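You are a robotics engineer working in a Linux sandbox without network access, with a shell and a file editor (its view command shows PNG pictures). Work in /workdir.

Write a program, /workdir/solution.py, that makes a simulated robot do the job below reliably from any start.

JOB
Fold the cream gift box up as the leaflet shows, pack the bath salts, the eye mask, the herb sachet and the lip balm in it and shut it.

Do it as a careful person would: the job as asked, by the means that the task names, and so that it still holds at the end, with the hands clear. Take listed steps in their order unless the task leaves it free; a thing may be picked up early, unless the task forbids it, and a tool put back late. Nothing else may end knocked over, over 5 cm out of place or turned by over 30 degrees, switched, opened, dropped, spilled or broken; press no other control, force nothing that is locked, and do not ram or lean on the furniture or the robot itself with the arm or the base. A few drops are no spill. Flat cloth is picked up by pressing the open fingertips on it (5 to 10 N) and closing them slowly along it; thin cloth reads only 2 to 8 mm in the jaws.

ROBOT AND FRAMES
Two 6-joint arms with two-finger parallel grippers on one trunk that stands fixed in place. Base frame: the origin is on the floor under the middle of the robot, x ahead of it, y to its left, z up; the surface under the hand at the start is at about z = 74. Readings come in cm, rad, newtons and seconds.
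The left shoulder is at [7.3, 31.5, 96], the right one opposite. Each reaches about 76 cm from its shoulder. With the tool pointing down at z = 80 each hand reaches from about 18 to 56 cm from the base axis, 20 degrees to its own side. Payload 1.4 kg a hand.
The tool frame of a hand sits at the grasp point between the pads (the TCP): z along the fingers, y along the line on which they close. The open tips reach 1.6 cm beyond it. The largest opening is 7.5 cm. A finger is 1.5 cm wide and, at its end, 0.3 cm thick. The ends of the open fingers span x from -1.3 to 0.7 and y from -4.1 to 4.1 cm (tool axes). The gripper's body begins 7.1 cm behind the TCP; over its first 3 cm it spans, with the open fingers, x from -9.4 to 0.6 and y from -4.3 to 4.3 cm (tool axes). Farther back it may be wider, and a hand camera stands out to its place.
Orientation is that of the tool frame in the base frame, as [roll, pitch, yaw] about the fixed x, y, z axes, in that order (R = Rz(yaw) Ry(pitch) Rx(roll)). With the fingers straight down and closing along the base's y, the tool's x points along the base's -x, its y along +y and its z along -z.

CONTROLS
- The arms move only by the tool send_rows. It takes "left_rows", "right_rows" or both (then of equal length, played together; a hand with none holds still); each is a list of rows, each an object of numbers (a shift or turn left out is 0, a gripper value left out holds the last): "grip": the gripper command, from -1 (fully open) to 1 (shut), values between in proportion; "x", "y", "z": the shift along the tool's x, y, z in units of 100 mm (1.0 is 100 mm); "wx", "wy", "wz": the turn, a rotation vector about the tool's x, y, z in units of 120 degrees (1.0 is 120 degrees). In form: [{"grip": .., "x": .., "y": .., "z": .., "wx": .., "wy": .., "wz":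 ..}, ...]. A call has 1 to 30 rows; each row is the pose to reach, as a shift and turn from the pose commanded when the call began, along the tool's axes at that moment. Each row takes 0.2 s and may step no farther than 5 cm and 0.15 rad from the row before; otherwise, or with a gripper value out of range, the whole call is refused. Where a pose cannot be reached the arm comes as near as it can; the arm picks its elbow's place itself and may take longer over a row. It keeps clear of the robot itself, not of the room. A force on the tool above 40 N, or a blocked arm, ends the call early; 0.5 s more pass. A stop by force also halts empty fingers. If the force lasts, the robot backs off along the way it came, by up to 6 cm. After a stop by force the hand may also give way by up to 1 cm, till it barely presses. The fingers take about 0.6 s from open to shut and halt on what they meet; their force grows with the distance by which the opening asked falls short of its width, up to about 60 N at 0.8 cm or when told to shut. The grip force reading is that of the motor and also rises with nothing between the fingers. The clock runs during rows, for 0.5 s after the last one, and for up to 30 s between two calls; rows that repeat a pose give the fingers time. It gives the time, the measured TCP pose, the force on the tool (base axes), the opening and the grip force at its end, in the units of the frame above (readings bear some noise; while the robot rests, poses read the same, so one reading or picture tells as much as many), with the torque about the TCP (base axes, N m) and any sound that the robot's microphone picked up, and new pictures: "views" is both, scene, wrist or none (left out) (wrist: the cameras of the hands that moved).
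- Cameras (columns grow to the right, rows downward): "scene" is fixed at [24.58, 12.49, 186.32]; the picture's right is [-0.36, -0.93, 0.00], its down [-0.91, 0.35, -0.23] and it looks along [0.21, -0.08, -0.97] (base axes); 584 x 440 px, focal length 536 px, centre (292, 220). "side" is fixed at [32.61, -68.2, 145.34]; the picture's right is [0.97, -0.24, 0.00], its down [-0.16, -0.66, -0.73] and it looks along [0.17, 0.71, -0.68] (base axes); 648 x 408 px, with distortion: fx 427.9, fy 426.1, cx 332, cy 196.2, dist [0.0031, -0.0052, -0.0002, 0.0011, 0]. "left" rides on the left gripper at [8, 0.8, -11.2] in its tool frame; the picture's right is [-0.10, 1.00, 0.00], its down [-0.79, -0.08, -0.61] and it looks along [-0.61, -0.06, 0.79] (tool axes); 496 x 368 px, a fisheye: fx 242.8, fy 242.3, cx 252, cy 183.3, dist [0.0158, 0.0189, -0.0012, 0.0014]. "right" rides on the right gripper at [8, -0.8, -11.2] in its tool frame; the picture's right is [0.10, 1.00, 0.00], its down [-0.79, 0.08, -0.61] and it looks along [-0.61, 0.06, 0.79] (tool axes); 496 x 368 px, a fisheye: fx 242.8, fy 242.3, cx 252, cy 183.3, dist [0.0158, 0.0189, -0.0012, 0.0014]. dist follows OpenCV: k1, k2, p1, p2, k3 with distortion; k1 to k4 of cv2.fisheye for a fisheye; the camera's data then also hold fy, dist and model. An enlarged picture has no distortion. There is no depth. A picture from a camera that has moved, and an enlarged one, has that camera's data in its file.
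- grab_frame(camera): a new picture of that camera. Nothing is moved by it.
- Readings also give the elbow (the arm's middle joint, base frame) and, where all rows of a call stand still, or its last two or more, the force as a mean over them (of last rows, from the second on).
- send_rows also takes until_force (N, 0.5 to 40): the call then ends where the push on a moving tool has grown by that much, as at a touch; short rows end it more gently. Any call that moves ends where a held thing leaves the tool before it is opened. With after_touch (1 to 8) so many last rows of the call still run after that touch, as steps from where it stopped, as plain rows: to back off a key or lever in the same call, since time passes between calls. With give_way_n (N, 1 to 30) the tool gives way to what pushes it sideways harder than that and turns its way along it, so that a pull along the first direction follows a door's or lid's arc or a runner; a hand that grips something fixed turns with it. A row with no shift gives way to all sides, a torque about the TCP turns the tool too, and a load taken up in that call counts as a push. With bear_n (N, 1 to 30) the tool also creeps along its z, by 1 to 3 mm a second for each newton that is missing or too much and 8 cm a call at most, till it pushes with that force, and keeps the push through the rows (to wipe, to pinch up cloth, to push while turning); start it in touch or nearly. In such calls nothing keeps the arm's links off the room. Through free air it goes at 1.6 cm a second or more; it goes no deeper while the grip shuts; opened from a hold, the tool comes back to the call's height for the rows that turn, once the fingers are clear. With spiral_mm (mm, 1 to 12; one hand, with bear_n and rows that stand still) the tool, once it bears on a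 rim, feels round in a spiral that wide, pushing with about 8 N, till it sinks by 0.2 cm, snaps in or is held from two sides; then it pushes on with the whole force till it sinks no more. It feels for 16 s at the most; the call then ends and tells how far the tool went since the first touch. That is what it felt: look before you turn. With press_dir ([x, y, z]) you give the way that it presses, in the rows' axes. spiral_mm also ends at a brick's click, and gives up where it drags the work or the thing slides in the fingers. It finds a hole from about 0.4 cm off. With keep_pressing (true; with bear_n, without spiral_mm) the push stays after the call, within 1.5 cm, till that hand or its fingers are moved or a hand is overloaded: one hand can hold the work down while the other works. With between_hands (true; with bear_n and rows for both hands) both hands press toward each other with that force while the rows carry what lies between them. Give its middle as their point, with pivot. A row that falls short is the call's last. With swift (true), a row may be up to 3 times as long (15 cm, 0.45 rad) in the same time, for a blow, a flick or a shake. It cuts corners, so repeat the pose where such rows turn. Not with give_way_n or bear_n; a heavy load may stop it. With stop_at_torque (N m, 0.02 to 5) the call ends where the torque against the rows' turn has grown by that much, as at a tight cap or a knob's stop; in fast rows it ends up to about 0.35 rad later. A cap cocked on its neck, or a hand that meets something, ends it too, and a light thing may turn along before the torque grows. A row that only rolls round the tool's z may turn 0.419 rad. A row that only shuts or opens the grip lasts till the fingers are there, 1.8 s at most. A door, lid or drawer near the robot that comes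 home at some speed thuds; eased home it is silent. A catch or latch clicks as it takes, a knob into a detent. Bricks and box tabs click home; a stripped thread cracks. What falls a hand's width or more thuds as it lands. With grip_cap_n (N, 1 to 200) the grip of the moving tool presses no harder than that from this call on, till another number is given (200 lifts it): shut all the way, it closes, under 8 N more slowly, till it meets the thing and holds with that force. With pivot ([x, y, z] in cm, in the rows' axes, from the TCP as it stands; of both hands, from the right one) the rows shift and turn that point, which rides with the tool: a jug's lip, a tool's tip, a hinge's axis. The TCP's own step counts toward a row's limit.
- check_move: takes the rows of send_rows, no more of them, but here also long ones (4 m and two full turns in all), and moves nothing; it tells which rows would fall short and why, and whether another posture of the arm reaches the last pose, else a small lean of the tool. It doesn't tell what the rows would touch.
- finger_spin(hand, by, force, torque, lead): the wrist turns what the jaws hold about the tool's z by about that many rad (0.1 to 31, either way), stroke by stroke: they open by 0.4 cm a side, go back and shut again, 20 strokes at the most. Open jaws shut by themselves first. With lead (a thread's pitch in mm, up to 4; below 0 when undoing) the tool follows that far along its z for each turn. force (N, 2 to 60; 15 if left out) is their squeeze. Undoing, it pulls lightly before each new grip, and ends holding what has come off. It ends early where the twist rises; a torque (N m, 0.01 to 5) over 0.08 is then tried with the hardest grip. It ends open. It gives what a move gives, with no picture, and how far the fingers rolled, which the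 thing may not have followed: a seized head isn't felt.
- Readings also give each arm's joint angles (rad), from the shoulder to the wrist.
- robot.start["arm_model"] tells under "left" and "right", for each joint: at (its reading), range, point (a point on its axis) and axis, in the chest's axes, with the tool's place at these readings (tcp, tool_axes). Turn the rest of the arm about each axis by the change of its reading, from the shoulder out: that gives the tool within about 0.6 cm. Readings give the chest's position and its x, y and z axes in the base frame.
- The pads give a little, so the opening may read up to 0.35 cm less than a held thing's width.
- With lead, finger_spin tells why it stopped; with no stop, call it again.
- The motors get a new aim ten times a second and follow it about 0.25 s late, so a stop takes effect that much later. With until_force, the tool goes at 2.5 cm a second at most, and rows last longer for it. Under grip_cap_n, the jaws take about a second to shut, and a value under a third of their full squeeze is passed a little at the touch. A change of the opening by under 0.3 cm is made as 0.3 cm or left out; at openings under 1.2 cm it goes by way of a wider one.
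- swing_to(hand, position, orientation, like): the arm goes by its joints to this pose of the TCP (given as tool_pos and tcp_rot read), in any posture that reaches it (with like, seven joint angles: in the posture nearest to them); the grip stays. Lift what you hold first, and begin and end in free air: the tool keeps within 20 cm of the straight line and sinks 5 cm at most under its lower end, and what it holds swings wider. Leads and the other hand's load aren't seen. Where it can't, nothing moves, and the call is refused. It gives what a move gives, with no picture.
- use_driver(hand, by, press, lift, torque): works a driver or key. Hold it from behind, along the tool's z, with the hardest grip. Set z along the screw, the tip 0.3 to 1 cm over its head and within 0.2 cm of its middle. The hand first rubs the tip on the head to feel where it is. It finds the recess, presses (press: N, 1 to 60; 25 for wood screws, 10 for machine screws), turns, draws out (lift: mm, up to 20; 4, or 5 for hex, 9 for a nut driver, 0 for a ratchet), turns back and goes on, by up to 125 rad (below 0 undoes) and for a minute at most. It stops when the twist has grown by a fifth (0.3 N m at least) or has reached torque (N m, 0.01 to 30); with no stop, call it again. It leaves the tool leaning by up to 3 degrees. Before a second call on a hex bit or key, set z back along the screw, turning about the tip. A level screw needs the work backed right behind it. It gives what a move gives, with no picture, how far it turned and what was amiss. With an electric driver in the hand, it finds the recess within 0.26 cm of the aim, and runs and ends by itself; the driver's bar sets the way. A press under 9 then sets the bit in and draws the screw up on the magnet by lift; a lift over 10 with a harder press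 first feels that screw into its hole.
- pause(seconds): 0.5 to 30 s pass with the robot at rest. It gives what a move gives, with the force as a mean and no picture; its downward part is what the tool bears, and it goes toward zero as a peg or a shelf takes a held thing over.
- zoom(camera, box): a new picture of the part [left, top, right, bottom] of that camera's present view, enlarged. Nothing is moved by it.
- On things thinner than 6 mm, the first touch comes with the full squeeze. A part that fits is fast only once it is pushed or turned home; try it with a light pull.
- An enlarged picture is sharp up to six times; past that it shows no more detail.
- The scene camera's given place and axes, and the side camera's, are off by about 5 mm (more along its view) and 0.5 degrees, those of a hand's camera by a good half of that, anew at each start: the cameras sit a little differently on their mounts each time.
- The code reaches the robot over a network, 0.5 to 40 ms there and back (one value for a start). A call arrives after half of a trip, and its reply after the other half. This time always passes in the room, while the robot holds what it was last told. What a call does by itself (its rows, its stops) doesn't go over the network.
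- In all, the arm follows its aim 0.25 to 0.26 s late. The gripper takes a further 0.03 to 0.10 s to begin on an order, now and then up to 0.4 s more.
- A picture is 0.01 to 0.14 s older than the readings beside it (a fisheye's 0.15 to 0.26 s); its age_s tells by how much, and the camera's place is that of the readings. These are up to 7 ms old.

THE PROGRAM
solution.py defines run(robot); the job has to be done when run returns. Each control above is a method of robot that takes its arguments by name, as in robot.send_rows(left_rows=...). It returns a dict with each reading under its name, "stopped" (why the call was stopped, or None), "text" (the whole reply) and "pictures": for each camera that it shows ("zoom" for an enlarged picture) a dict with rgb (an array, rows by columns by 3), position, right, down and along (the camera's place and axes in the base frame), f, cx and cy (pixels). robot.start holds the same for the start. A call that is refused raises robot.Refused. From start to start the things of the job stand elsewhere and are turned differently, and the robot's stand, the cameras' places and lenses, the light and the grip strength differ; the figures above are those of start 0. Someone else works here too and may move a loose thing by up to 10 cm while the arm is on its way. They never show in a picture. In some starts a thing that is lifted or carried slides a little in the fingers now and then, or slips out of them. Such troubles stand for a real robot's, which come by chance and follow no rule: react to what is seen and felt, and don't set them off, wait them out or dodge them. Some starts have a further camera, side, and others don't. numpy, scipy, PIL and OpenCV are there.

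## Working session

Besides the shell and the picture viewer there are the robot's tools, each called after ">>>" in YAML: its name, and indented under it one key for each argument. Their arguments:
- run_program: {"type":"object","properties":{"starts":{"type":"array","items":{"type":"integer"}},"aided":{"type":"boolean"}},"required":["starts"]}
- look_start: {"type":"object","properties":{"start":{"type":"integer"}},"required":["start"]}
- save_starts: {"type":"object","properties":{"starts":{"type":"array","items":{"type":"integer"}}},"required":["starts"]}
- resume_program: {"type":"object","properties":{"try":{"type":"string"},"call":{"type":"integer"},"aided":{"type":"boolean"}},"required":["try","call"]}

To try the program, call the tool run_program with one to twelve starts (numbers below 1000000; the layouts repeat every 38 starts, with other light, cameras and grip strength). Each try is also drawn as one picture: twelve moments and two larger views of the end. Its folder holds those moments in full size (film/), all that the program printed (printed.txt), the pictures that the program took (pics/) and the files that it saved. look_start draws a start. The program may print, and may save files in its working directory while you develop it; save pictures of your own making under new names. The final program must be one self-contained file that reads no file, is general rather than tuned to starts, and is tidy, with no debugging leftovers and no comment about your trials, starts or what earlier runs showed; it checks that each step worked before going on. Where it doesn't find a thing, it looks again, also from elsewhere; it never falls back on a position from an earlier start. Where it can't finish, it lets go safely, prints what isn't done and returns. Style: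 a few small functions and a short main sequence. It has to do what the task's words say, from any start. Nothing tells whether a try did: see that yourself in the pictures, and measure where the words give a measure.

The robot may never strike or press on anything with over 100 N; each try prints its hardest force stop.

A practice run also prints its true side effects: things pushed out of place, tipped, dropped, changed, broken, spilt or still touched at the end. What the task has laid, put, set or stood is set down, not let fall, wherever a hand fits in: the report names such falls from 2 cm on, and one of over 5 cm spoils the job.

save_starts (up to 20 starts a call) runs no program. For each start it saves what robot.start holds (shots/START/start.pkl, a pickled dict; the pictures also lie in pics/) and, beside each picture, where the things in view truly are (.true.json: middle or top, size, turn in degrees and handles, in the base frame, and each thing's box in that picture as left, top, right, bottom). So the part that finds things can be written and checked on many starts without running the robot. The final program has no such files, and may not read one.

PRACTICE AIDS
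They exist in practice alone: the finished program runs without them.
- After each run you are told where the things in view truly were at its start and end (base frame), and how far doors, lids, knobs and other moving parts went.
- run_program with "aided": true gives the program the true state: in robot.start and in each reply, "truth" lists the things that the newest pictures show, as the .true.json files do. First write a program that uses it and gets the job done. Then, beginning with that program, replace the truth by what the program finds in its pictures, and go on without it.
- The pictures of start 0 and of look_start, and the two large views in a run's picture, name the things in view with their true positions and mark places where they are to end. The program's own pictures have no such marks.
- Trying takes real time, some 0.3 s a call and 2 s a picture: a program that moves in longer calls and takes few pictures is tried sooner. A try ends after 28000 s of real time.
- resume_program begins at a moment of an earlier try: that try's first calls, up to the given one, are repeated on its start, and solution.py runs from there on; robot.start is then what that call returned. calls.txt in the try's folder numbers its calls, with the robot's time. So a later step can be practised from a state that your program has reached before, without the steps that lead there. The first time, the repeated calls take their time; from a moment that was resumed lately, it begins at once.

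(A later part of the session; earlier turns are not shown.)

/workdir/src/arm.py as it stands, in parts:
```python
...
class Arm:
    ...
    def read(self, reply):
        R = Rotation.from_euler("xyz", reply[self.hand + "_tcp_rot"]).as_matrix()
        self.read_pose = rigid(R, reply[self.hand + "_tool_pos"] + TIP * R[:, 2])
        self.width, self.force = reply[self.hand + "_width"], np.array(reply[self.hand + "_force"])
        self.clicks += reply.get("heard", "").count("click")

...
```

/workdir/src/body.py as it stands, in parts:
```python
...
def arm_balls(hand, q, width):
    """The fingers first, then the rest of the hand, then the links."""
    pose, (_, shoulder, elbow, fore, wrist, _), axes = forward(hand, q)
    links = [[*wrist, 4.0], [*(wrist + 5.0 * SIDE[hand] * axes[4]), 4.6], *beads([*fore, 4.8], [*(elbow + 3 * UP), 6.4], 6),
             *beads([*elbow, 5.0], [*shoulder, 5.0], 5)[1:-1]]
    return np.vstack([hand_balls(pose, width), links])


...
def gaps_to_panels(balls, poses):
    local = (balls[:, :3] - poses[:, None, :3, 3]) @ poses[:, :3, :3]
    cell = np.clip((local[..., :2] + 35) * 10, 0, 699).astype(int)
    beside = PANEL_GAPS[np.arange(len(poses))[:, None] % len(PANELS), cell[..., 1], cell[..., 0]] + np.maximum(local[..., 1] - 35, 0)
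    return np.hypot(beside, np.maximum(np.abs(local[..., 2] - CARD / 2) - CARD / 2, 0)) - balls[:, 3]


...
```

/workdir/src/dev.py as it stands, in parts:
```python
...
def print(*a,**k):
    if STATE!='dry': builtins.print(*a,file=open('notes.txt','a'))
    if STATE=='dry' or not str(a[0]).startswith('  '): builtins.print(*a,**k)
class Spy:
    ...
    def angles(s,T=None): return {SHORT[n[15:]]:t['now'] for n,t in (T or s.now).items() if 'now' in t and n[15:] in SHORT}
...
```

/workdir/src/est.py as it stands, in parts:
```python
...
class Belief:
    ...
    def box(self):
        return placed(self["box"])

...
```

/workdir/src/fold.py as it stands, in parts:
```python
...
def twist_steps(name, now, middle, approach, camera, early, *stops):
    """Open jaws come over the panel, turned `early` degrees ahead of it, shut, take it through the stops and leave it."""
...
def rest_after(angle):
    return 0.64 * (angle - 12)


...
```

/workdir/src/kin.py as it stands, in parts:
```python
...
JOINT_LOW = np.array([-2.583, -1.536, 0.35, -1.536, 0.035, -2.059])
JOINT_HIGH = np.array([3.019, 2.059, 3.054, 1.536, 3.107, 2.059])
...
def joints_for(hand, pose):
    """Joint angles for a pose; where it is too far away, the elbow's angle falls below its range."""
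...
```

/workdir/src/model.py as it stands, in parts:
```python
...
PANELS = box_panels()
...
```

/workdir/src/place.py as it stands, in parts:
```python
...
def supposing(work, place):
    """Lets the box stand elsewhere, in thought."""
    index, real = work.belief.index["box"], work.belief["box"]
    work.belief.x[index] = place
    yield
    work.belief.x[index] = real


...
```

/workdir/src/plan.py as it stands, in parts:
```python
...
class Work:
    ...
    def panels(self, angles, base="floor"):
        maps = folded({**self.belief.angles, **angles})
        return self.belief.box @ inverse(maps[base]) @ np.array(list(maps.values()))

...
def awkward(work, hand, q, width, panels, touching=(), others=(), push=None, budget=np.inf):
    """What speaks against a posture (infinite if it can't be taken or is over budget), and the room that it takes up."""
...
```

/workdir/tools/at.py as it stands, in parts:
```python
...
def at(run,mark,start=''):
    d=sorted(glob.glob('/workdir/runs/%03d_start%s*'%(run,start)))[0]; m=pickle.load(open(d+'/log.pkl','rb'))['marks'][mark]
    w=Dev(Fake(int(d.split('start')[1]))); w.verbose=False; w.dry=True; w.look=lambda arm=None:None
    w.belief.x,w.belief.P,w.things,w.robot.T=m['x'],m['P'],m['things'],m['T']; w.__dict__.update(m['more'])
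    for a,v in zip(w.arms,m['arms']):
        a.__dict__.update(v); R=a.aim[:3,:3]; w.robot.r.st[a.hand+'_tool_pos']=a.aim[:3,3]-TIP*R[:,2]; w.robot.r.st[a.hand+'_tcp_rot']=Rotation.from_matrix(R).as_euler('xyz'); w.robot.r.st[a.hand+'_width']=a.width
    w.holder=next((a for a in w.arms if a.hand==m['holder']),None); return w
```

```bash
cd /workdir && cat src/kin.py src/cam.py src/est.py
```

```text
import re
from collections import namedtuple
from contextlib import contextmanager, suppress
from functools import lru_cache
from itertools import islice, product

import numpy as np
import cv2
from scipy.spatial.distance import cdist
from scipy.spatial.transform import Rotation

# ---------------------------------------------------------------- geometry
# Lengths are in cm. A hand's pose is a 4 x 4 matrix: the tool's axes, placed at the fingertips.

UP = np.array([0.0, 0.0, 1.0])


def unit(v):
    v = np.asarray(v, float)
    return v / (np.linalg.norm(v) + 1e-12)


def cross(a, b):
    return np.array([a[1] * b[2] - a[2] * b[1], a[2] * b[0] - a[0] * b[2], a[0] * b[1] - a[1] * b[0]])


def rotation(vector):
    return cv2.Rodrigues(np.asarray(vector, float))[0]


def rotvec(R):
    return Rotation.from_matrix(R).as_rotvec()


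def turn(axis, degrees):
    return rotation(unit(axis) * np.radians(degrees))


def heading(degrees):
    return np.array([np.cos(np.radians(degrees)), np.sin(np.radians(degrees)), 0.0])


def rigid(R, t):
    T = np.eye(4)
    T[:3, :3], T[:3, 3] = R, t
    return T


def placed(place):
    """The pose of something that stands at x, y, z and is turned about the upright."""
    return rigid(rotation(place[3] * UP), place[:3])


def nudge(six):
    return rigid(rotation(six[3:]), six[:3])


def inverse(T):
    return rigid(T[:3, :3].T, -T[:3, :3].T @ T[:3, 3])


def carry(T, points):
    return np.asarray(points, float) @ T[:3, :3].T + T[:3, 3]


def shifted(T, by):
    return rigid(T[:3, :3], T[:3, 3] + by)


def between(A, B, part):
    R = A[:3, :3] @ rotation(part * rotvec(A[:3, :3].T @ B[:3, :3]))
    return rigid(R, A[:3, 3] + part * (B[:3, 3] - A[:3, 3]))


def apart(A, B):
    """Distance (cm) and angle (rad) between two poses."""
    return np.linalg.norm(B[:3, 3] - A[:3, 3]), np.linalg.norm(rotvec(A[:3, :3].T @ B[:3, :3]))


def frame(z, x):
    """Tool axes with the fingers along z and the hand camera towards x."""
    z = unit(z)
    x = unit(np.asarray(x, float) - z * np.dot(x, z))
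    return np.column_stack([x, cross(z, x), z])


def lean(towards, tilt, camera):
    """Tool axes pointing down with the camera on one heading, then leant over towards another (degrees)."""
    return turn(cross(UP, heading(towards)), tilt) @ frame(-UP, heading(camera))


# ---------------------------------------------------------------- the arms

SIDE = {"left": 1.0, "right": -1.0}
TIP = 1.6
ARM_BASE = np.array([6.0, -30.0, 96.0])
JOINT_LOW = np.array([-2.583, -1.536, 0.35, -1.536, 0.035, -2.059])
JOINT_HIGH = np.array([3.019, 2.059, 3.054, 1.536, 3.107, 2.059])


def forward(hand, q):
    """The hand's pose at these joint angles, and a point and the axis of each joint. The left arm is a mirror image."""
    mirror = np.array([1.0, -SIDE[hand], 1.0])
    out, n = heading(np.degrees(q[0])), heading(np.degrees(q[0]) + 90)

    def along(pitch):
        return np.sin(pitch) * out + np.cos(pitch) * UP

    shoulder = ARM_BASE + 2.0 * out
    elbow = shoulder + 26.4 * along(q[1])
    fore = elbow + 24.5 * along(q[1] + q[2]) - 6.0 * along(q[1] + q[2] + np.pi / 2)
    u = along(q[1] + q[2] + q[3])
    wrist = fore + 7.4 * u
    z, x0 = np.cos(q[4]) * n + np.sin(q[4]) * u, cross(n, u)
    x = np.cos(q[5]) * x0 + np.sin(q[5]) * cross(z, x0)
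    pose = rigid(frame(z * mirror, x * mirror), (wrist + (16.63 + TIP) * z + 4.4 * x) * mirror)
    points = np.array([ARM_BASE, shoulder, elbow, fore, wrist, wrist]) * mirror
    return pose, points, np.array([UP, n, n, n, x0, z]) * mirror * mirror[1]


def joints_for(hand, pose):
    """Joint angles for a pose; where it is too far away, the elbow's angle falls below its range."""
    mirror = np.array([1.0, -SIDE[hand], 1.0])
    x, z = pose[:3, 0] * mirror, pose[:3, 2] * mirror
    wrist = pose[:3, 3] * mirror - (16.63 + TIP) * z - 4.4 * x - ARM_BASE
    q1 = np.arctan2(wrist[1], wrist[0])
    out, n = heading(np.degrees(q1)), heading(np.degrees(q1) + 90)
    pitch = np.arctan2(z @ out, z[2])
    u = np.sin(pitch) * out + np.cos(pitch) * UP
    r, h = (wrist - 7.4 * u) @ out - 2.0, wrist[2] - 7.4 * u[2]
    a, b = 26.4, np.hypot(24.5, 6.0)
    c = (r * r + h * h - a * a - b * b) / (2 * a * b)
    bend = np.arccos(np.clip(c, -1, 1))
    q2 = np.arctan2(r, h) - np.arctan2(b * np.sin(bend), a + b * np.cos(bend))
    q3 = bend + np.arctan2(6.0, 24.5) - max(0.0, c - 1)
    q4 = (pitch - q2 - q3 + np.pi) % (2 * np.pi) - np.pi
    x0 = cross(n, u)
    return np.array([q1, q2, q3, q4, np.arccos(np.clip(z @ n, -1, 1)), np.arctan2(cross(x0, x) @ z, x0 @ x)])


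def joint_margin(hand, pose):
    """How far (rad) a pose lies inside the joints' ranges; negative where it can't be reached."""
    q = joints_for(hand, pose)
    return float(np.minimum(q - JOINT_LOW, JOINT_HIGH - q).min())


def jacobian(hand, q):
    """Shift (cm) and turn of the fingertips for a radian of each joint."""
    pose, points, axes = forward(hand, q)
    return np.vstack([np.cross(axes, pose[:3, 3] - points).T, axes.T])


def wrench(force, arm=(0, 0, 0)):
    """A force that acts this far from the middle of the fingertips, and its moment."""
    return np.concatenate([force, cross(arm, force)])


# ---------------------------------------------------------------- cameras

def camera_pose(pic):
    return rigid(np.column_stack([pic["right"], pic["down"], pic["along"]]), pic["position"])


def pixels(pic, c):
    """Pixel indices (column, row) of points given in the camera's own axes."""
    z = np.maximum(c[..., 2], 1e-6)
    if pic.get("model") == "fisheye":
        r = np.hypot(c[..., 0], c[..., 1]) + 1e-9
        a = np.arctan2(r, c[..., 2])
        k = pic["dist"]
        scale = a * (1 + a ** 2 * (k[0] + a ** 2 * (k[1] + a ** 2 * (k[2] + a ** 2 * k[3])))) / r
        x, y = c[..., 0] * scale, c[..., 1] * scale
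    else:
        x, y = c[..., 0] / z, c[..., 1] / z
    return np.stack([x * pic["f"] + pic["cx"] - 0.5, y * pic.get("fy", pic["f"]) + pic["cy"] - 0.5], -1)


def sample(image, uv):
    uv = np.asarray(uv, np.float32)
    flat = uv.reshape(-1, uv.shape[-2], 2) if uv.ndim > 2 else uv[None]
    out = cv2.remap(image, flat, None, cv2.INTER_LINEAR, borderMode=cv2.BORDER_REPLICATE)
    return out.reshape(uv.shape[:-1] + image.shape[2:])


# ---------------------------------------------------------------- what is known, and how well

CREASES = [name for name in PANELS if name != "floor"]
MOUNT = [0.3] * 3 + [0.007] * 3
SPREAD = {"left": [0.03] * 6, "right": [0.03] * 6, "left camera": MOUNT, "right camera": MOUNT,
          "scene camera": [0.6, 0.6, 1.2] + [0.01] * 3, "sway": [0.08] * 3 + [0.004] * 3,
          "box": [2.0, 2.0, 0.05, 0.1], "creases": [0.2] * len(CREASES)}


class Belief:
    """Kalman estimate of the joints' offsets, the cameras' mounts, the box's place and its creases' angles."""

    def __init__(self):
        ends = np.cumsum([len(s) for s in SPREAD.values()])
        self.index = {name: np.arange(end - len(s), end) for (name, s), end in zip(SPREAD.items(), ends)}
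        self.index.update({name: self.index["creases"][[k]] for k, name in enumerate(CREASES)})
        self.x = np.zeros(ends[-1])
        self.P = np.diag(np.concatenate(list(SPREAD.values())) ** 2)

    def __getitem__(self, name):
        return self.x[self.index[name]]

    def assume(self, name, value, spread):
        i = self.index[name]
        self.x[i], self.P[i, :], self.P[:, i] = value, 0, 0
        self.P[i, i] = np.square(spread)

    def doubt(self, name, spread):
        self.P[self.index[name], self.index[name]] += np.square(spread)

    def slopes(self, predict, names):
        """The prediction, and how it changes with each of the unknowns named."""
        base = predict()
        J = np.zeros((*base.shape, len(self.x)))
        for i in np.concatenate([self.index[name] for name in names]):
            self.x[i] += 1e-4
            J[..., i] = (predict() - base) / 1e-4
            self.x[i] -= 1e-4
        return base, J

    def fuse(self, before, J, miss, noise, slack=0.0):
        """One step of a robust update of the estimate `before`. Returns the covariance that goes with it."""
        miss = miss + J @ (self.x - before)
        step, prior = self.x - before, np.linalg.inv(self.P)
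        for wide in (4.0, 2.0, 1.0, 1.0):
            weight = 1 / noise ** 2 / (1 + ((miss - J @ step) / (wide * np.maximum(slack, noise))) ** 2)
            P = np.linalg.inv(prior + J.T @ (J * weight[:, None]))
            step = P @ J.T @ (weight * miss)
        self.x = before + step
        return P

    def learn(self, predict, names, seen, noise):
        base, J = self.slopes(predict, names)
        spread = np.sqrt(((J @ self.P) * J).sum(1))
        self.P = self.fuse(self.x.copy(), J, seen - base, np.full(len(J), noise), spread)

    @property
    def box(self):
        return placed(self["box"])

    @property
    def angles(self):
        return dict(zip(CREASES, self["creases"]))


class View:
    """A picture together with the way its camera's true pose follows from the belief."""

    def __init__(self, belief, pic, arm=None, blockers=np.zeros((0, 4))):
        self.belief, self.pic, self.arm, self.blockers = belief, pic, arm, blockers
        self.name = arm.hand if arm else "scene"
        self.q = arm.q if arm else None
        self.mount = inverse(arm.read_pose) @ camera_pose(pic) if arm else camera_pose(pic)
        self.unknowns = [self.name + " camera"] + ([self.name, "sway"] if arm else [])
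        rgb = cv2.GaussianBlur(pic["rgb"].astype(np.float32), (0, 0), 0.7)
        self.light = rgb.mean(2)
        self.warmth = (rgb[..., 0] - rgb[..., 2]) / (self.light + 10)

    def on_hand(self):
        return self.mount @ nudge(self.belief[self.name + " camera"])

    def camera(self):
        if not self.arm:
            return self.on_hand()
        return self.arm.true_pose(self.q) @ nudge(self.belief["sway"]) @ self.on_hand()

    def pixels(self, points):
        return pixels(self.pic, carry(inverse(self.camera()), points))

    def shows(self, points):
        """Which points lie in the picture, with no arm in front of them."""
        camera, size = self.camera(), np.array(self.light.shape[::-1])
        rays, balls = carry(inverse(camera), points), carry(inverse(camera), self.blockers[:, :3])
        far, uv = np.linalg.norm(rays, axis=1)[:, None], pixels(self.pic, rays)
        along = np.clip(rays / far @ balls.T, 0, far)
        past = np.sqrt(np.maximum((balls ** 2).sum(1) - 2 * along * (rays / far @ balls.T) + along ** 2, 0))
        hidden = (past < 1.15 * self.blockers[:, 3] + 0.2) & (np.linalg.norm(balls, axis=1) > self.blockers[:, 3] + 3)
        return ~hidden.any(1) & np.all((uv > 6) & (uv < size - 6), 1) & (rays[:, 2] > 0.4 * far[:, 0])


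def outline_samples():
    """Points along the panels' edges in the flat blank: panel number, place and outward direction."""
    found = []
    for k, (_, _, _, outline) in enumerate(PANELS.values()):
        corners = np.array(outline, float)
        sign = np.sign(cv2.contourArea(corners.astype(np.float32), True))
        for a, b in zip(corners, np.roll(corners, -1, 0)):
            along = unit(b - a)
            for s in np.arange(0.3, np.linalg.norm(b - a) - 0.2, 0.5):
                found.append([k, *(a + s * along), CARD / 2, sign * along[1], -sign * along[0], 0])
    found = np.array(found)
    return found[:, 0].astype(int), found[:, 1:4], found[:, 4:]


EDGE_PANEL, EDGE_POINT, EDGE_OUT = outline_samples()


def panel_poses(belief):
    return belief.box @ np.array(list(folded(belief.angles).values()))


def place_points(poses, points):
    return np.einsum("nij,nj->ni", poses[:, :3, :3], points) + poses[:, :3, 3]


def first_hits(poses, eye, points):
    """For rays from the eye through the points, where each first meets a panel (1 is at the point), and which."""
    nearest, which = np.full(len(points), np.inf), np.full(len(points), -1)
    for k, (T, mask) in enumerate(zip(poses, PANEL_MASKS)):
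        e, p = carry(inverse(T), eye), carry(inverse(T), points)
        for face in (0.0, CARD):
            t = (face - e[2]) / (p[:, 2] - e[2] + 1e-9)
            cell = np.clip(((e + t[:, None] * (p - e))[:, :2] + 35) * 10, 0, 699).astype(int)
            hit = (mask[cell[:, 1], cell[:, 0]] > 0) & (t > 0) & (t < nearest)
            nearest[hit], which[hit] = t[hit], k
    return nearest, which


PANEL_MASKS = [cv2.fillPoly(np.zeros((700, 700), np.uint8), [((np.array(o) + 35) * 160 - 8).astype(np.int32)], 1, shift=4)
               for _, _, _, o in PANELS.values()]


def outlines(view):
    """The edge points that show against the table: panel, place in the blank, and outward direction in the picture."""
    poses, eye = panel_poses(view.belief), view.camera()[:3, 3]
    T = poses[EDGE_PANEL]
    middle = place_points(T, EDGE_POINT)
    local_eye = np.einsum("nji,nj->ni", T[:, :3, :3], eye - middle)
    far_face = -np.sign(local_eye[:, 2]) * np.sign((local_eye * EDGE_OUT).sum(1))
    points = EDGE_POINT + far_face[:, None] * UP * CARD / 2
    along = np.cross(UP, EDGE_OUT)
    across = np.cross(along, local_eye)
    across *= (np.sign((across * EDGE_OUT).sum(1)) / np.linalg.norm(across, axis=1))[:, None]
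    uv = view.pixels(place_points(T, points))
    tangent = view.pixels(place_points(T, points + 0.05 * along)) - uv
    normal = tangent[:, ::-1] * [1, -1] / (np.linalg.norm(tangent, axis=1)[:, None] + 1e-9)
    normal *= np.sign((normal * (view.pixels(place_points(T, points + 0.05 * across)) - uv)).sum(1))[:, None]
    clear = np.all([first_hits(poses, eye, place_points(T, points + gap * across))[1] < 0 for gap in (0.2, 0.7)], 0)
    keep = clear & view.shows(middle)
    return EDGE_PANEL[keep], points[keep], normal[keep]


def nearest_edges(view, uv, normal, reach):
    """How far out along each normal the card ends in the picture, and whether it does."""
    s = np.arange(-reach.max() - 3, reach.max() + 3.01, 0.5)
    line = uv[:, None] + normal[:, None] * s[None, :, None]
    warmth, light = sample(view.warmth, line), sample(view.light, line)
    drop = (warmth[:, :-4] - warmth[:, 4:]) * (np.minimum(light[:, :-4], light[:, 4:]) > 55)
    k = (drop * (np.abs(s[2:-2]) <= reach[:, None]))[:, 1:-1].argmax(1) + 1
    a, b, c = (drop[np.arange(len(k)), k + d] for d in (-1, 0, 1))
    return s[2:-2][k] + 0.25 * np.clip((a - c) / (a - 2 * b + c - 1e-9), -1, 1), b > 0.1


def fit_box(view):
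    """Brings the belief in line with the box's outline in a picture. Returns the share of it that was found."""
    belief = view.belief
    belief.assume("sway", 0, SPREAD["sway"])
    before, P, share = belief.x.copy(), belief.P, 0.0
    for most in (25, 14, 8, 4, 3):
        panel, points, normal = outlines(view)
        if len(panel) < 10:
            return 0.0
        uv, J = belief.slopes(lambda: view.pixels(place_points(panel_poses(belief)[panel], points)),
                              view.unknowns + ["box", "creases"])
        J = np.einsum("ni,nij->nj", normal, J)
        reach = np.clip(2.5 * np.sqrt(((J @ belief.P) * J).sum(1)), 3, most)
        miss, found = nearest_edges(view, uv, normal, reach)
        P = belief.fuse(before, J[found], miss[found], np.ones(found.sum()), reach[found] / 4)
        share = np.mean(found & (np.abs(miss) < 1.5))
    belief.P = P
    return share


def fit_fingertips(view):
    """Learns where the hand camera sits from the dark fingertips against the card."""
    half = view.arm.width / 2 + 0.17
    tips = np.array([[0.6, y, 0.03] for y in ((-half, half) if half > 2 else (0.0,))])

    def predict():
        return pixels(view.pic, carry(inverse(view.on_hand()), tips)).ravel()

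    seen = []
    for u, v in predict().reshape(-1, 2):
        grid = np.stack(np.meshgrid(u + np.arange(-18, 18, 0.25), v + np.arange(-18, 30, 0.25)), -1)
        patch = sample(view.light, grid)
        dark = patch < np.mean(np.percentile(patch, [5, 70]))
        count, labels = cv2.connectedComponents(dark.astype(np.uint8))
        rows, columns = np.nonzero(labels == np.argmax(np.bincount(labels[-1], dark[-1], count)))
        if np.percentile(patch, 70) < 2 * np.percentile(patch, 5) or not 8 < rows.min() < 150:
            return False
        top = rows < rows.min() + 8
        seen += [grid[rows[top], columns[top], 0].mean(), grid[rows.min(), 0, 1]]
    view.seen = np.array(seen) - predict()
    view.belief.learn(predict, [view.name + " camera"], np.array(seen), 0.5)
    return True
```

```bash
cd /workdir && cat tools/at.py tools/why.py tools/t6.py tools/fake.py tools/lib.py tools/sub.py tools/dry.py tools/scan.py
```

```text
"""at(run, mark): a dry Work in the state of a mark"""
exec(open('/workdir/tools/dry.py').read())
def at(run,mark,start=''):
    d=sorted(glob.glob('/workdir/runs/%03d_start%s*'%(run,start)))[0]; m=pickle.load(open(d+'/log.pkl','rb'))['marks'][mark]
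    w=Dev(Fake(int(d.split('start')[1]))); w.verbose=False; w.dry=True; w.look=lambda arm=None:None
    w.belief.x,w.belief.P,w.things,w.robot.T=m['x'],m['P'],m['things'],m['T']; w.__dict__.update(m['more'])
    for a,v in zip(w.arms,m['arms']):
        a.__dict__.update(v); R=a.aim[:3,:3]; w.robot.r.st[a.hand+'_tool_pos']=a.aim[:3,3]-TIP*R[:,2]; w.robot.r.st[a.hand+'_tcp_rot']=Rotation.from_matrix(R).as_euler('xyz'); w.robot.r.st[a.hand+'_width']=a.width
    w.holder=next((a for a in w.arms if a.hand==m['holder']),None); return w
"""why.py RUN [last n]: the last calls of a run with my model's gaps"""
exec(open('/workdir/tools/dry.py').read())
d=pickle.load(open(sorted(glob.glob('/workdir/runs/%03d_*'%int(sys.argv[1].split(':')[0])+''.join(sys.argv[1].split(':')[1:])))[0]+'/log.pkl','rb'))
L=[l for l in d['log'] if 'left_tool_pos' in l][-int((sys.argv+[3])[2]):]
for l in L:
    print(l['n'],l.get('stopped'),[v for k,v in l.items() if 'reach' in k]); B={}
    for h in SIDE:
        R=Rotation.from_euler('xyz',l[h+'_tcp_rot']).as_matrix(); T=rigid(R,l[h+'_tool_pos']+TIP*R[:,2]); q=joints_for(h,T)
        J=[j for j in d['joints'] if j[1]==h and j[0]<=l['n']]; aim=J[-1][4] if J else q; B[h]=np.vstack([arm_balls(h,q,0),arm_balls(h,aim,0)]); g=gaps_to_ledge(B[h],1,TRUNK_FRONT,TRUNK_TOP)
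        print('  ',h,T[:3,3],'z',R[:,2],'x',R[:,0],'q',q,'F',l[h+'_force'],f'trunk {g.min():.1f} ball {g.argmin()}')
    print('   arms',round(gap_between(*B.values()),1))
"""t6.py START... : dry run of the whole job with an ideal robot and ideal outcomes"""
exec(open('/workdir/tools/dry.py').read())
exec(open('/workdir/src/m1.py').read())
from multiprocessing import Pool
import io,contextlib
def wrap(f,result):
    def g(work,arm,*a):
        f(work,arm,*a)
        for k,v in result(a[-1]).items(): work.belief.assume(k,v,1)
    return g
crept=lambda steps:{k:max(0,rest_after(v)) for k,v in steps[-1].angles.items()}
prise,raise_side,raise_back=(wrap(f,crept) for f in(prise,raise_side,raise_back))
twist=wrap(twist,lambda s:s[-1].angles if s[0].base=='floor' else {s[0].base:17}); roll_over=wrap(roll_over,lambda s:{**s[-1].angles,'front ear+':90,'front ear-':90,'side+':88,'side-':88})
def one(s):
  with contextlib.redirect_stdout(io.StringIO()) as o:
    w=Dev(Fake(int(s))); w.verbose=False; w.dry=True; w.look=lambda arm=None:None; w.sync(); w.true_board(); w.edge=true_edge(w.robot.start); t=time.time()
    print('START',s,w.belief['box'][[0,1,3]]*[1,1,57.3],'edge',w.edge)
    for a in w.arms: park(w,a)
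    for n,f in TODO[1:]:
        try: print(n); f(w)
        except Trouble as e: print('TROUBLE',n,e); break
    print('END',w.robot.n,round(w.robot.clock),round(time.time()-t))
  L=o.getvalue().split('\n')
  return '\n'.join(L) if os.environ.get('V') else ' '.join(l if l[:3] in('STA','TRO','END') else L[k-1:][0][:0]+'\n     '+next(x for x in L[k::-1] if x[:1]!=' ')+l for k,l in enumerate(L) if l[:3] in('STA','TRO','END') or 'slid' in l)
if __name__=='__main__':
    for r in Pool(2).imap(one,sys.argv[1:]): print(r,flush=True)
"""dry run of solution.py with an ideal robot: fake.py START"""
import sys,json,pickle,numpy as np,copy
from scipy.spatial.transform import Rotation as Ro
class Fake:
    Refused=RuntimeError
    def __init__(s,start):
        s.start=pickle.load(open(f'/workdir/shots/{start}/start.pkl','rb')); s.truth=json.load(open(f'/workdir/shots/{start}/pics/000_scene.true.json'))['things']
        s.start['truth']=s.truth; s.st={k:v for k,v in s.start.items() if k not in('pictures','text')}
    def send_rows(s,**kw):
        n=0
        for h in('left','right'):
            if h+'_rows' in kw:
                n=len(kw[h+'_rows']); assert n<=30
                r=kw[h+'_rows'][-1]; R=Ro.from_euler('xyz',s.st[h+'_tcp_rot'])
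                s.st[h+'_tool_pos']=np.array(s.st[h+'_tool_pos'])+R.apply([r['x']*10,r['y']*10,r['z']*10])
                s.st[h+'_tcp_rot']=(R*Ro.from_rotvec(np.radians(120)*np.array([r['wx'],r['wy'],r['wz']]))).as_euler('xyz')
                if 'grip' in r: s.st[h+'_width']=(1-r['grip'])*3.75
        s.st['clock']+=.2*n+.5
        return dict(s.st,stopped=None)
    def pause(s,seconds): s.st['clock']+=seconds; return dict(s.st,stopped=None)
    def grab_frame(s,camera): return dict(s.start)
    def zoom(s,camera,box): return dict(s.st,pictures={'zoom':s.start['pictures'][camera]})
import sys,json,glob,pickle,os
sys.path.insert(0,'/workdir/tools')
from mont import mont
for _f in os.environ.get('MODS','kin model cam est arm').split():
    exec(open(f'/workdir/src/{_f}.py').read())
np.set_printoptions(precision=2,suppress=True,linewidth=170)
def load(f):
    p={k:(np.array(v) if isinstance(v,list) else v) for k,v in json.load(open(f[:-4]+'.json')).items()}
    p['rgb']=np.ascontiguousarray(cv2.imread(f)[...,::-1]); return p
def truthT(T):
    if isinstance(T,list): T={t['name']:t for t in T}
    t=T['cream gift box']; return rigid(turn(UP,t['yaw']),[*t['centre'][:2],74.0])

class FakeRobot:
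    def __init__(s,start): s.start=start
def sub(f,a,b,n=1):
    f='/workdir/src/'+f; s=open(f).read(); assert s.count(a)>=1 and (n==0 or s.count(a)==n),(f,a,s.count(a)); open(f,'w').write(s.replace(a,b))
def redef(f,name,text):
    """replace a top-level def/class (or append)"""
    import re
    f='/workdir/src/'+f; s=open(f).read(); m=re.search(r'^(def|class) %s\b.*?(?=^\S|\Z)'%name,s,re.S|re.M)
    new=text.strip('\n')+'\n\n\n' if text.strip() else ''
    s=s[:m.start()]+new+s[m.end():] if m else s.rstrip('\n')+'\n\n\n'+new
    open(f,'w').write(s.rstrip('\n')+'\n')
import os,sys,json,pickle,glob
sys.path.insert(0,'/workdir/tools')
from fake import Fake
from mont import mont
for _f in os.environ.get('MODS','kin model cam est arm body plan fold place').split()+['dev']:
    exec(compile(open(f'/workdir/src/{_f}.py').read(),f'/workdir/src/{_f}.py','exec'),globals())
STATE='dry'
Arm.q=property(lambda s: s.wanted if hasattr(s,'wanted') else joints_for(s.hand,s.read_pose))
"""scan.py 'x,y,yaw' ... : planner cost of each step"""
exec(open('/workdir/tools/dry.py').read())
exec(open('/workdir/src/m1.py').read())
from multiprocessing import Pool
class Done(Exception): pass
AFTER={'side-':{'side-':80},'side+':{'side+':80},'backear+':{'back ear+':80},'backear-':{'back ear-':80},'frontear-':{'front ear-':80},'frontear+':{'front ear+':80},
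 'front':{'front':90,'top':90,'inner':90,'front ear+':90,'front ear-':90,'side+':88,'side-':88},'back':{'back':51,'lid':20},'wing+':{'wing+':80},'wing-':{'wing-':80},'flap':{'back':30,'lid':14,'flap':70}}
share_out=_share
def with_room(work,liked,plan):
    c,*p=plan(); raise Done('----' if c>UNFIT else f"{p[0].hand[0]}{c:3.1f}"+(f" {p[1]}" if os.environ.get('V') else ''))
def one(arg):
    pose=[float(v) for v in arg.split(',')]; w=Dev(Fake(37)); w.dry=True; w.belief.assume('box',[*pose[:2],74,np.radians(pose[2])],.1); out=f'{arg:12s}'
    w.edge=pose[3] if len(pose)>3 else 0
    for n,f in TODO[1:]:
        if n in os.environ.get('S',n).split():
            try: f(w)
            except Done as e: out+=f' {e}'
            except Trouble as e: out+=' ----'
        for k,v in AFTER.get(n,{}).items(): w.belief.assume(k,v,1)
    return out
if __name__=='__main__':
    print(' '*12,os.environ.get('S',' '.join(n for n,_ in TODO[1:])))
    for r in Pool(2).imap(one,sys.argv[1:]): print(r,flush=True)
```

```bash
cd /workdir && export OMP_NUM_THREADS=1 OPENBLAS_NUM_THREADS=1 && cat > /tmp/a.py <<'E'
exec(open('tools/at.py').read())
w=at(72,'back'); print(w.belief.angles, w.belief['box'])
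for name in('wing+','wing-'):
  s=np.sign(PANELS[name][2][0]); now=w.belief.angles
  for yaw in(175,160,145,130):
    with supposing(w,[37,-8,74,np.radians(yaw)]):
      for early,end in((30,125),(42,125),(0,125)):
        steps=twist_steps(name, now, (s * 11.6, 24.6), np.array([0, -1., 0]), -s, early,{name: end}, {name: rest_after(end) + 4})
        most=int(np.argmax([t.angles[name] for t in steps]))
        out=[]
        for k in (0,1,2,(most+2)//2,most,-1):
            st=steps[k]; q=joints_for('right',w.belief.box@st.pose)
            c=awkward(w,'right',q,st.width,w.panels(st.angles),(name,'lid','flap'))[0]
            B=arm_balls('right',q,st.width); g=gaps_to_panels(B,w.panels(st.angles)); g[[n==name for n in PANELS]]=9; kk=np.unravel_index(g.argmin(),g.shape)
            m=np.minimum(q-JOINT_LOW,JOINT_HIGH-q)
            out.append(f'{c:.1f} J{m.argmin()+1} {m.min():.2f} {list(PANELS)[kk[0]]}#{kk[1]} {g.min():.1f}')
        print(name,yaw,early,' | '.join(out))
E
python3 /tmp/a.py
```

```text
{'front': np.float64(89.6), 'top': np.float64(77.4), 'inner': np.float64(101.6), 'back': np.float64(48.4), 'lid': np.float64(45.9), 'flap': np.float64(1.4), 'side+': np.float64(88.6), 'front ear+': np.float64(89.6), 'back ear+': np.float64(85.7), 'wing+': np.float64(1.2), 'side-': np.float64(88.5), 'front ear-': np.float64(89.9), 'back ear-': np.float64(85.5), 'wing-': np.float64(0.3)} [37.3  -7.9  74.    3.05]
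wing+ 175 30 inf J6 -0.06 wing+#0 9.0 | inf J6 -0.06 wing+#0 9.0 | inf J6 -0.06 wing+#0 9.0 | inf J6 -0.87 wing+#0 9.0 | inf J6 -0.47 wing+#0 9.0 | inf J6 -0.84 wing+#0 9.0
wing+ 175 42 inf J6 -0.27 wing+#0 9.0 | inf J6 -0.27 wing+#0 9.0 | inf J6 -0.27 wing+#0 9.0 | inf J6 -0.98 wing+#0 9.0 | inf J6 -0.47 wing+#0 9.0 | inf J6 -0.84 wing+#0 9.0
wing+ 175 0 677.3 J4 0.04 wing+#0 9.0 | 662.7 J4 0.16 wing+#0 9.0 | 662.7 J4 0.16 wing+#0 9.0 | inf J6 -0.61 wing+#0 9.0 | inf J6 -0.47 wing+#0 9.0 | inf J6 -0.84 wing+#0 9.0
wing+ 160 30 inf J6 -0.06 wing+#0 9.0 | inf J6 -0.06 wing+#0 9.0 | inf J6 -0.06 wing+#0 9.0 | inf J6 -0.87 wing+#0 9.0 | inf J6 -0.47 wing+#0 9.0 | inf J6 -0.84 wing+#0 9.0
wing+ 160 42 inf J6 -0.27 wing+#0 9.0 | inf J6 -0.27 wing+#0 9.0 | inf J6 -0.27 wing+#0 9.0 | inf J6 -0.98 wing+#0 9.0 | inf J6 -0.47 wing+#0 9.0 | inf J6 -0.84 wing+#0 9.0
wing+ 160 0 551.7 J4 0.42 wing+#0 9.0 | 551.7 J6 0.47 wing+#0 9.0 | 551.7 J6 0.47 wing+#0 9.0 | inf J6 -0.61 wing+#0 9.0 | inf J6 -0.47 wing+#0 9.0 | inf J6 -0.84 wing+#0 9.0
wing+ 145 30 inf J6 -0.06 wing+#0 9.0 | inf J6 -0.06 wing+#0 9.0 | inf J6 -0.06 wing+#0 9.0 | inf J6 -0.87 wing+#0 9.0 | inf J6 -0.47 wing+#0 9.0 | inf J6 -0.84 wing+#0 9.0
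wing+ 145 42 inf J6 -0.27 wing+#0 9.0 | inf J6 -0.27 wing+#0 9.0 | inf J6 -0.27 wing+#0 9.0 | inf J6 -0.98 wing+#0 9.0 | inf J6 -0.47 wing+#0 9.0 | inf J6 -0.84 wing+#0 9.0
wing+ 145 0 292.0 J1 0.16 wing+#0 9.0 | 293.9 J1 0.02 wing+#0 9.0 | 293.9 J1 0.02 wing+#0 9.0 | inf J6 -0.61 wing+#0 9.0 | inf J6 -0.47 wing+#0 9.0 | inf J6 -0.84 wing+#0 9.0
wing+ 130 30 inf J6 -0.06 wing+#0 9.0 | inf J6 -0.06 wing+#0 9.0 | inf J6 -0.06 wing+#0 9.0 | inf J6 -0.87 wing+#0 9.0 | inf J6 -0.47 wing+#0 9.0 | inf J6 -0.84 wing+#0 9.0
wing+ 130 42 inf J6 -0.27 wing+#0 9.0 | inf J6 -0.27 wing+#0 9.0 | inf J6 -0.27 wing+#0 9.0 | inf J6 -0.98 wing+#0 9.0 | inf J6 -0.47 wing+#0 9.0 | inf J6 -0.84 wing+#0 9.0
wing+ 130 0 292.0 J1 0.20 wing+#0 9.0 | 291.9 J5 0.26 wing+#0 9.0 | 291.9 J5 0.26 wing+#0 9.0 | inf J6 -0.61 wing+#0 9.0 | inf J6 -0.47 wing+#0 9.0 | inf J6 -0.84 wing+#0 9.0
wing- 175 30 inf J4 -1.47 wing-#0 9.0 | inf J4 -1.34 wing-#0 9.0 | inf J4 -1.28 wing-#0 9.0 | inf J6 -0.87 wing-#0 9.0 | inf J4 -0.50 wing-#0 9.0 | inf J4 -1.07 wing-#0 9.0
wing- 175 42 inf J4 -1.43 wing-#0 9.0 | inf J4 -1.30 wing-#0 9.0 | inf J4 -1.21 wing-#0 9.0 | inf J6 -0.97 wing-#0 9.0 | inf J4 -0.50 wing-#0 9.0 | inf J4 -1.07 wing-#0 9.0
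wing- 175 0 inf J4 -1.54 wing-#0 9.0 | inf J4 -1.41 wing-#0 9.0 | inf J4 -1.41 wing-#0 9.0 | inf J4 -1.02 wing-#0 9.0 | inf J4 -0.50 wing-#0 9.0 | inf J4 -1.07 wing-#0 9.0
wing- 160 30 inf J4 -0.59 wing-#0 9.0 | inf J4 -0.52 wing-#0 9.0 | inf J4 -0.49 wing-#0 9.0 | inf J6 -0.87 wing-#0 9.0 | inf J6 -0.47 wing-#0 9.0 | inf J6 -0.84 wing-#0 9.0
wing- 160 42 inf J4 -0.56 wing-#0 9.0 | inf J4 -0.49 wing-#0 9.0 | inf J4 -0.46 wing-#0 9.0 | inf J6 -0.97 wing-#0 9.0 | inf J6 -0.47 wing-#0 9.0 | inf J6 -0.84 wing-#0 9.0
wing- 160 0 inf J4 -0.63 wing-#0 9.0 | inf J4 -0.55 wing-#0 9.0 | inf J4 -0.55 wing-#0 9.0 | inf J6 -0.61 wing-#0 9.0 | inf J6 -0.47 wing-#0 9.0 | inf J6 -0.84 wing-#0 9.0
wing- 145 30 inf J4 -0.13 wing-#0 9.0 | inf J4 -0.09 wing-#0 9.0 | inf J4 -0.08 wing-#0 9.0 | inf J6 -0.87 wing-#0 9.0 | inf J6 -0.47 wing-#0 9.0 | inf J6 -0.84 wing-#0 9.0
wing- 145 42 inf J6 -0.25 wing-#0 9.0 | inf J6 -0.25 wing-#0 9.0 | inf J6 -0.25 wing-#0 9.0 | inf J6 -0.97 wing-#0 9.0 | inf J6 -0.47 wing-#0 9.0 | inf J6 -0.84 wing-#0 9.0
wing- 145 0 inf J4 -0.14 wing-#0 9.0 | inf J4 -0.10 wing-#0 9.0 | inf J4 -0.10 wing-#0 9.0 | inf J6 -0.61 wing-#0 9.0 | inf J6 -0.47 wing-#0 9.0 | inf J6 -0.84 wing-#0 9.0
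wing- 130 30 inf J6 -0.04 wing-#0 9.0 | inf J6 -0.04 wing-#0 9.0 | inf J6 -0.04 wing-#0 9.0 | inf J6 -0.87 wing-#0 9.0 | inf J6 -0.47 wing-#0 9.0 | inf J6 -0.84 wing-#0 9.0
wing- 130 42 inf J6 -0.25 wing-#0 9.0 | inf J6 -0.25 wing-#0 9.0 | inf J6 -0.25 wing-#0 9.0 | inf J6 -0.97 wing-#0 9.0 | inf J6 -0.47 wing-#0 9.0 | inf J6 -0.84 wing-#0 9.0
wing- 130 0 522.1 J4 0.25 wing-#0 9.0 | 672.9 J5 0.16 wing-#0 9.0 | 672.9 J5 0.16 wing-#0 9.0 | inf J6 -0.61 wing-#0 9.0 | inf J6 -0.47 wing-#0 9.0 | inf J6 -0.84 wing-#0 9.0
```

```bash
cd /workdir && export OMP_NUM_THREADS=1 OPENBLAS_NUM_THREADS=1 && sed -i 's/{name: end}, {name: rest_after(end) + 4}/{"back":now["back"],"lid":now["lid"],name: end}, {"back":now["back"],"lid":now["lid"],name: rest_after(end) + 4}/' /tmp/a.py && python3 /tmp/a.py
```

```text
{'front': np.float64(89.6), 'top': np.float64(77.4), 'inner': np.float64(101.6), 'back': np.float64(48.4), 'lid': np.float64(45.9), 'flap': np.float64(1.4), 'side+': np.float64(88.6), 'front ear+': np.float64(89.6), 'back ear+': np.float64(85.7), 'wing+': np.float64(1.2), 'side-': np.float64(88.5), 'front ear-': np.float64(89.9), 'back ear-': np.float64(85.5), 'wing-': np.float64(0.3)} [37.3  -7.9  74.    3.05]
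wing+ 175 30 0.0 J4 0.33 lid#15 2.1 | 0.0 J6 0.35 lid#15 1.9 | 0.0 J6 0.37 lid#18 1.8 | 0.0 J4 0.50 lid#0 1.8 | 29.7 J4 0.48 flap#30 0.0 | 0.0 J4 0.35 flap#15 2.0
wing+ 175 42 0.0 J4 0.34 flap#15 1.7 | 0.0 J4 0.50 lid#15 1.6 | 0.0 J4 0.51 lid#15 1.8 | 0.0 J4 0.50 flap#25 1.7 | 29.7 J4 0.48 flap#30 0.0 | 0.0 J4 0.35 flap#15 2.0
wing+ 175 0 inf J6 -0.20 lid#15 2.5 | inf J6 -0.21 lid#15 2.4 | inf J6 -0.21 lid#15 1.8 | 0.0 J4 0.51 lid#15 1.8 | 29.7 J4 0.48 flap#30 0.0 | 0.0 J4 0.35 flap#15 2.0
wing+ 160 30 0.0 J4 0.33 lid#15 2.1 | 0.0 J4 0.49 lid#15 1.9 | 0.0 J4 0.49 lid#18 1.8 | 0.0 J4 0.47 lid#0 1.8 | 29.7 J4 0.46 flap#30 0.0 | 0.0 J4 0.33 flap#15 2.0
wing+ 160 42 0.0 J4 0.33 flap#15 1.7 | 0.0 J4 0.49 lid#15 1.6 | 0.0 J4 0.49 lid#15 1.8 | 0.0 J4 0.47 flap#25 1.7 | 29.7 J4 0.46 flap#30 0.0 | 0.0 J4 0.33 flap#15 2.0
wing+ 160 0 0.0 J6 0.23 lid#15 2.5 | 0.0 J6 0.23 lid#15 2.4 | 0.0 J6 0.23 lid#15 1.8 | 0.0 J4 0.48 lid#15 1.8 | 29.7 J4 0.46 flap#30 0.0 | 0.0 J4 0.33 flap#15 2.0
wing+ 145 30 0.0 J4 0.32 lid#15 2.1 | 0.0 J4 0.47 lid#15 1.9 | 0.0 J4 0.47 lid#18 1.8 | 0.0 J4 0.44 lid#0 1.8 | 29.7 J4 0.44 flap#30 0.0 | 0.0 J4 0.30 flap#15 2.0
wing+ 145 42 0.0 J4 0.32 flap#15 1.7 | 0.0 J4 0.47 lid#15 1.6 | 0.0 J4 0.46 lid#15 1.8 | 0.0 J4 0.44 flap#25 1.7 | 29.7 J4 0.44 flap#30 0.0 | 0.0 J4 0.30 flap#15 2.0
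wing+ 145 0 0.0 J4 0.32 lid#15 2.5 | 0.0 J4 0.47 lid#15 2.4 | 0.0 J4 0.47 lid#15 1.8 | 0.0 J4 0.45 lid#15 1.8 | 29.7 J4 0.44 flap#30 0.0 | 0.0 J4 0.30 flap#15 2.0
wing+ 130 30 0.0 J4 0.30 lid#15 2.1 | 0.0 J4 0.44 lid#15 1.9 | 0.0 J4 0.43 lid#18 1.8 | 0.0 J4 0.41 lid#0 1.8 | 29.7 J4 0.43 flap#30 0.0 | 0.0 J4 0.26 flap#15 2.0
wing+ 130 42 0.0 J4 0.29 flap#15 1.7 | 0.0 J4 0.44 lid#15 1.6 | 0.0 J4 0.42 lid#15 1.8 | 0.0 J4 0.41 flap#25 1.7 | 29.7 J4 0.43 flap#30 0.0 | 0.0 J4 0.26 flap#15 2.0
wing+ 130 0 0.0 J4 0.30 lid#15 2.5 | 0.0 J4 0.45 lid#15 2.4 | 0.0 J4 0.45 lid#15 1.8 | 0.0 J4 0.41 lid#15 1.8 | 29.7 J4 0.43 flap#30 0.0 | 0.0 J4 0.26 flap#15 2.0
wing- 175 30 inf J4 -0.02 lid#0 2.1 | 0.1 J4 0.16 lid#0 1.9 | 0.2 J4 0.15 lid#0 1.8 | 0.0 J4 0.25 lid#15 1.7 | 29.7 J4 0.38 flap#32 0.0 | 0.5 J4 0.09 flap#0 2.0
wing- 175 42 inf J4 -0.00 flap#0 1.7 | 0.1 J4 0.17 lid#0 1.6 | 0.1 J4 0.17 lid#0 1.7 | 0.0 J4 0.27 flap#10 1.7 | 29.7 J4 0.38 flap#32 0.0 | 0.5 J4 0.09 flap#0 2.0
wing- 175 0 inf J4 -0.01 lid#0 2.5 | 0.1 J4 0.17 lid#0 2.4 | 0.1 J4 0.17 lid#0 1.8 | 0.0 J4 0.21 lid#0 1.7 | 29.7 J4 0.38 flap#32 0.0 | 0.5 J4 0.09 flap#0 2.0
wing- 160 30 0.3 J4 0.12 lid#0 2.1 | 0.0 J4 0.27 lid#0 1.9 | 0.0 J4 0.26 lid#0 1.8 | 0.0 J4 0.30 lid#15 1.7 | 29.7 J4 0.40 flap#32 0.0 | 0.2 J4 0.15 flap#0 2.0
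wing- 160 42 0.3 J4 0.12 flap#0 1.7 | 0.0 J4 0.27 lid#0 1.6 | 0.0 J4 0.26 lid#0 1.7 | 0.0 J4 0.31 flap#10 1.7 | 29.7 J4 0.40 flap#32 0.0 | 0.2 J4 0.15 flap#0 2.0
wing- 160 0 0.2 J4 0.14 lid#0 2.5 | 0.0 J4 0.29 lid#0 2.4 | 0.0 J4 0.29 lid#0 1.8 | 0.0 J4 0.27 lid#0 1.7 | 29.7 J4 0.40 flap#32 0.0 | 0.2 J4 0.15 flap#0 2.0
wing- 145 30 0.0 J4 0.21 lid#0 2.1 | 0.0 J4 0.35 lid#0 1.9 | 0.0 J4 0.34 lid#0 1.8 | 0.0 J4 0.34 lid#15 1.7 | 29.7 J4 0.41 flap#32 0.0 | 0.0 J4 0.20 flap#0 2.0
wing- 145 42 0.0 J4 0.21 flap#0 1.7 | 0.0 J4 0.35 lid#0 1.6 | 0.0 J4 0.33 lid#0 1.7 | 0.0 J4 0.35 flap#10 1.7 | 29.7 J4 0.41 flap#32 0.0 | 0.0 J4 0.20 flap#0 2.0
wing- 145 0 0.0 J4 0.23 lid#0 2.5 | 0.0 J4 0.37 lid#0 2.4 | 0.0 J4 0.37 lid#0 1.8 | 0.0 J4 0.33 lid#0 1.7 | 29.7 J4 0.41 flap#32 0.0 | 0.0 J4 0.20 flap#0 2.0
wing- 130 30 0.0 J4 0.27 lid#0 2.1 | 0.0 J4 0.42 lid#0 1.9 | 0.0 J4 0.40 lid#0 1.8 | 0.0 J4 0.38 lid#15 1.7 | 29.7 J4 0.42 flap#32 0.0 | 0.0 J4 0.24 flap#0 2.0
wing- 130 42 0.0 J4 0.27 flap#0 1.7 | 0.0 J4 0.41 lid#0 1.6 | 0.0 J4 0.39 lid#0 1.7 | 0.0 J4 0.39 flap#10 1.7 | 29.7 J4 0.42 flap#32 0.0 | 0.0 J4 0.24 flap#0 2.0
wing- 130 0 0.0 J4 0.28 lid#0 2.5 | 0.0 J4 0.43 lid#0 2.4 | 0.0 J4 0.43 lid#0 1.8 | 0.0 J4 0.38 lid#0 1.7 | 29.7 J4 0.42 flap#32 0.0 | 0.0 J4 0.24 flap#0 2.0
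```

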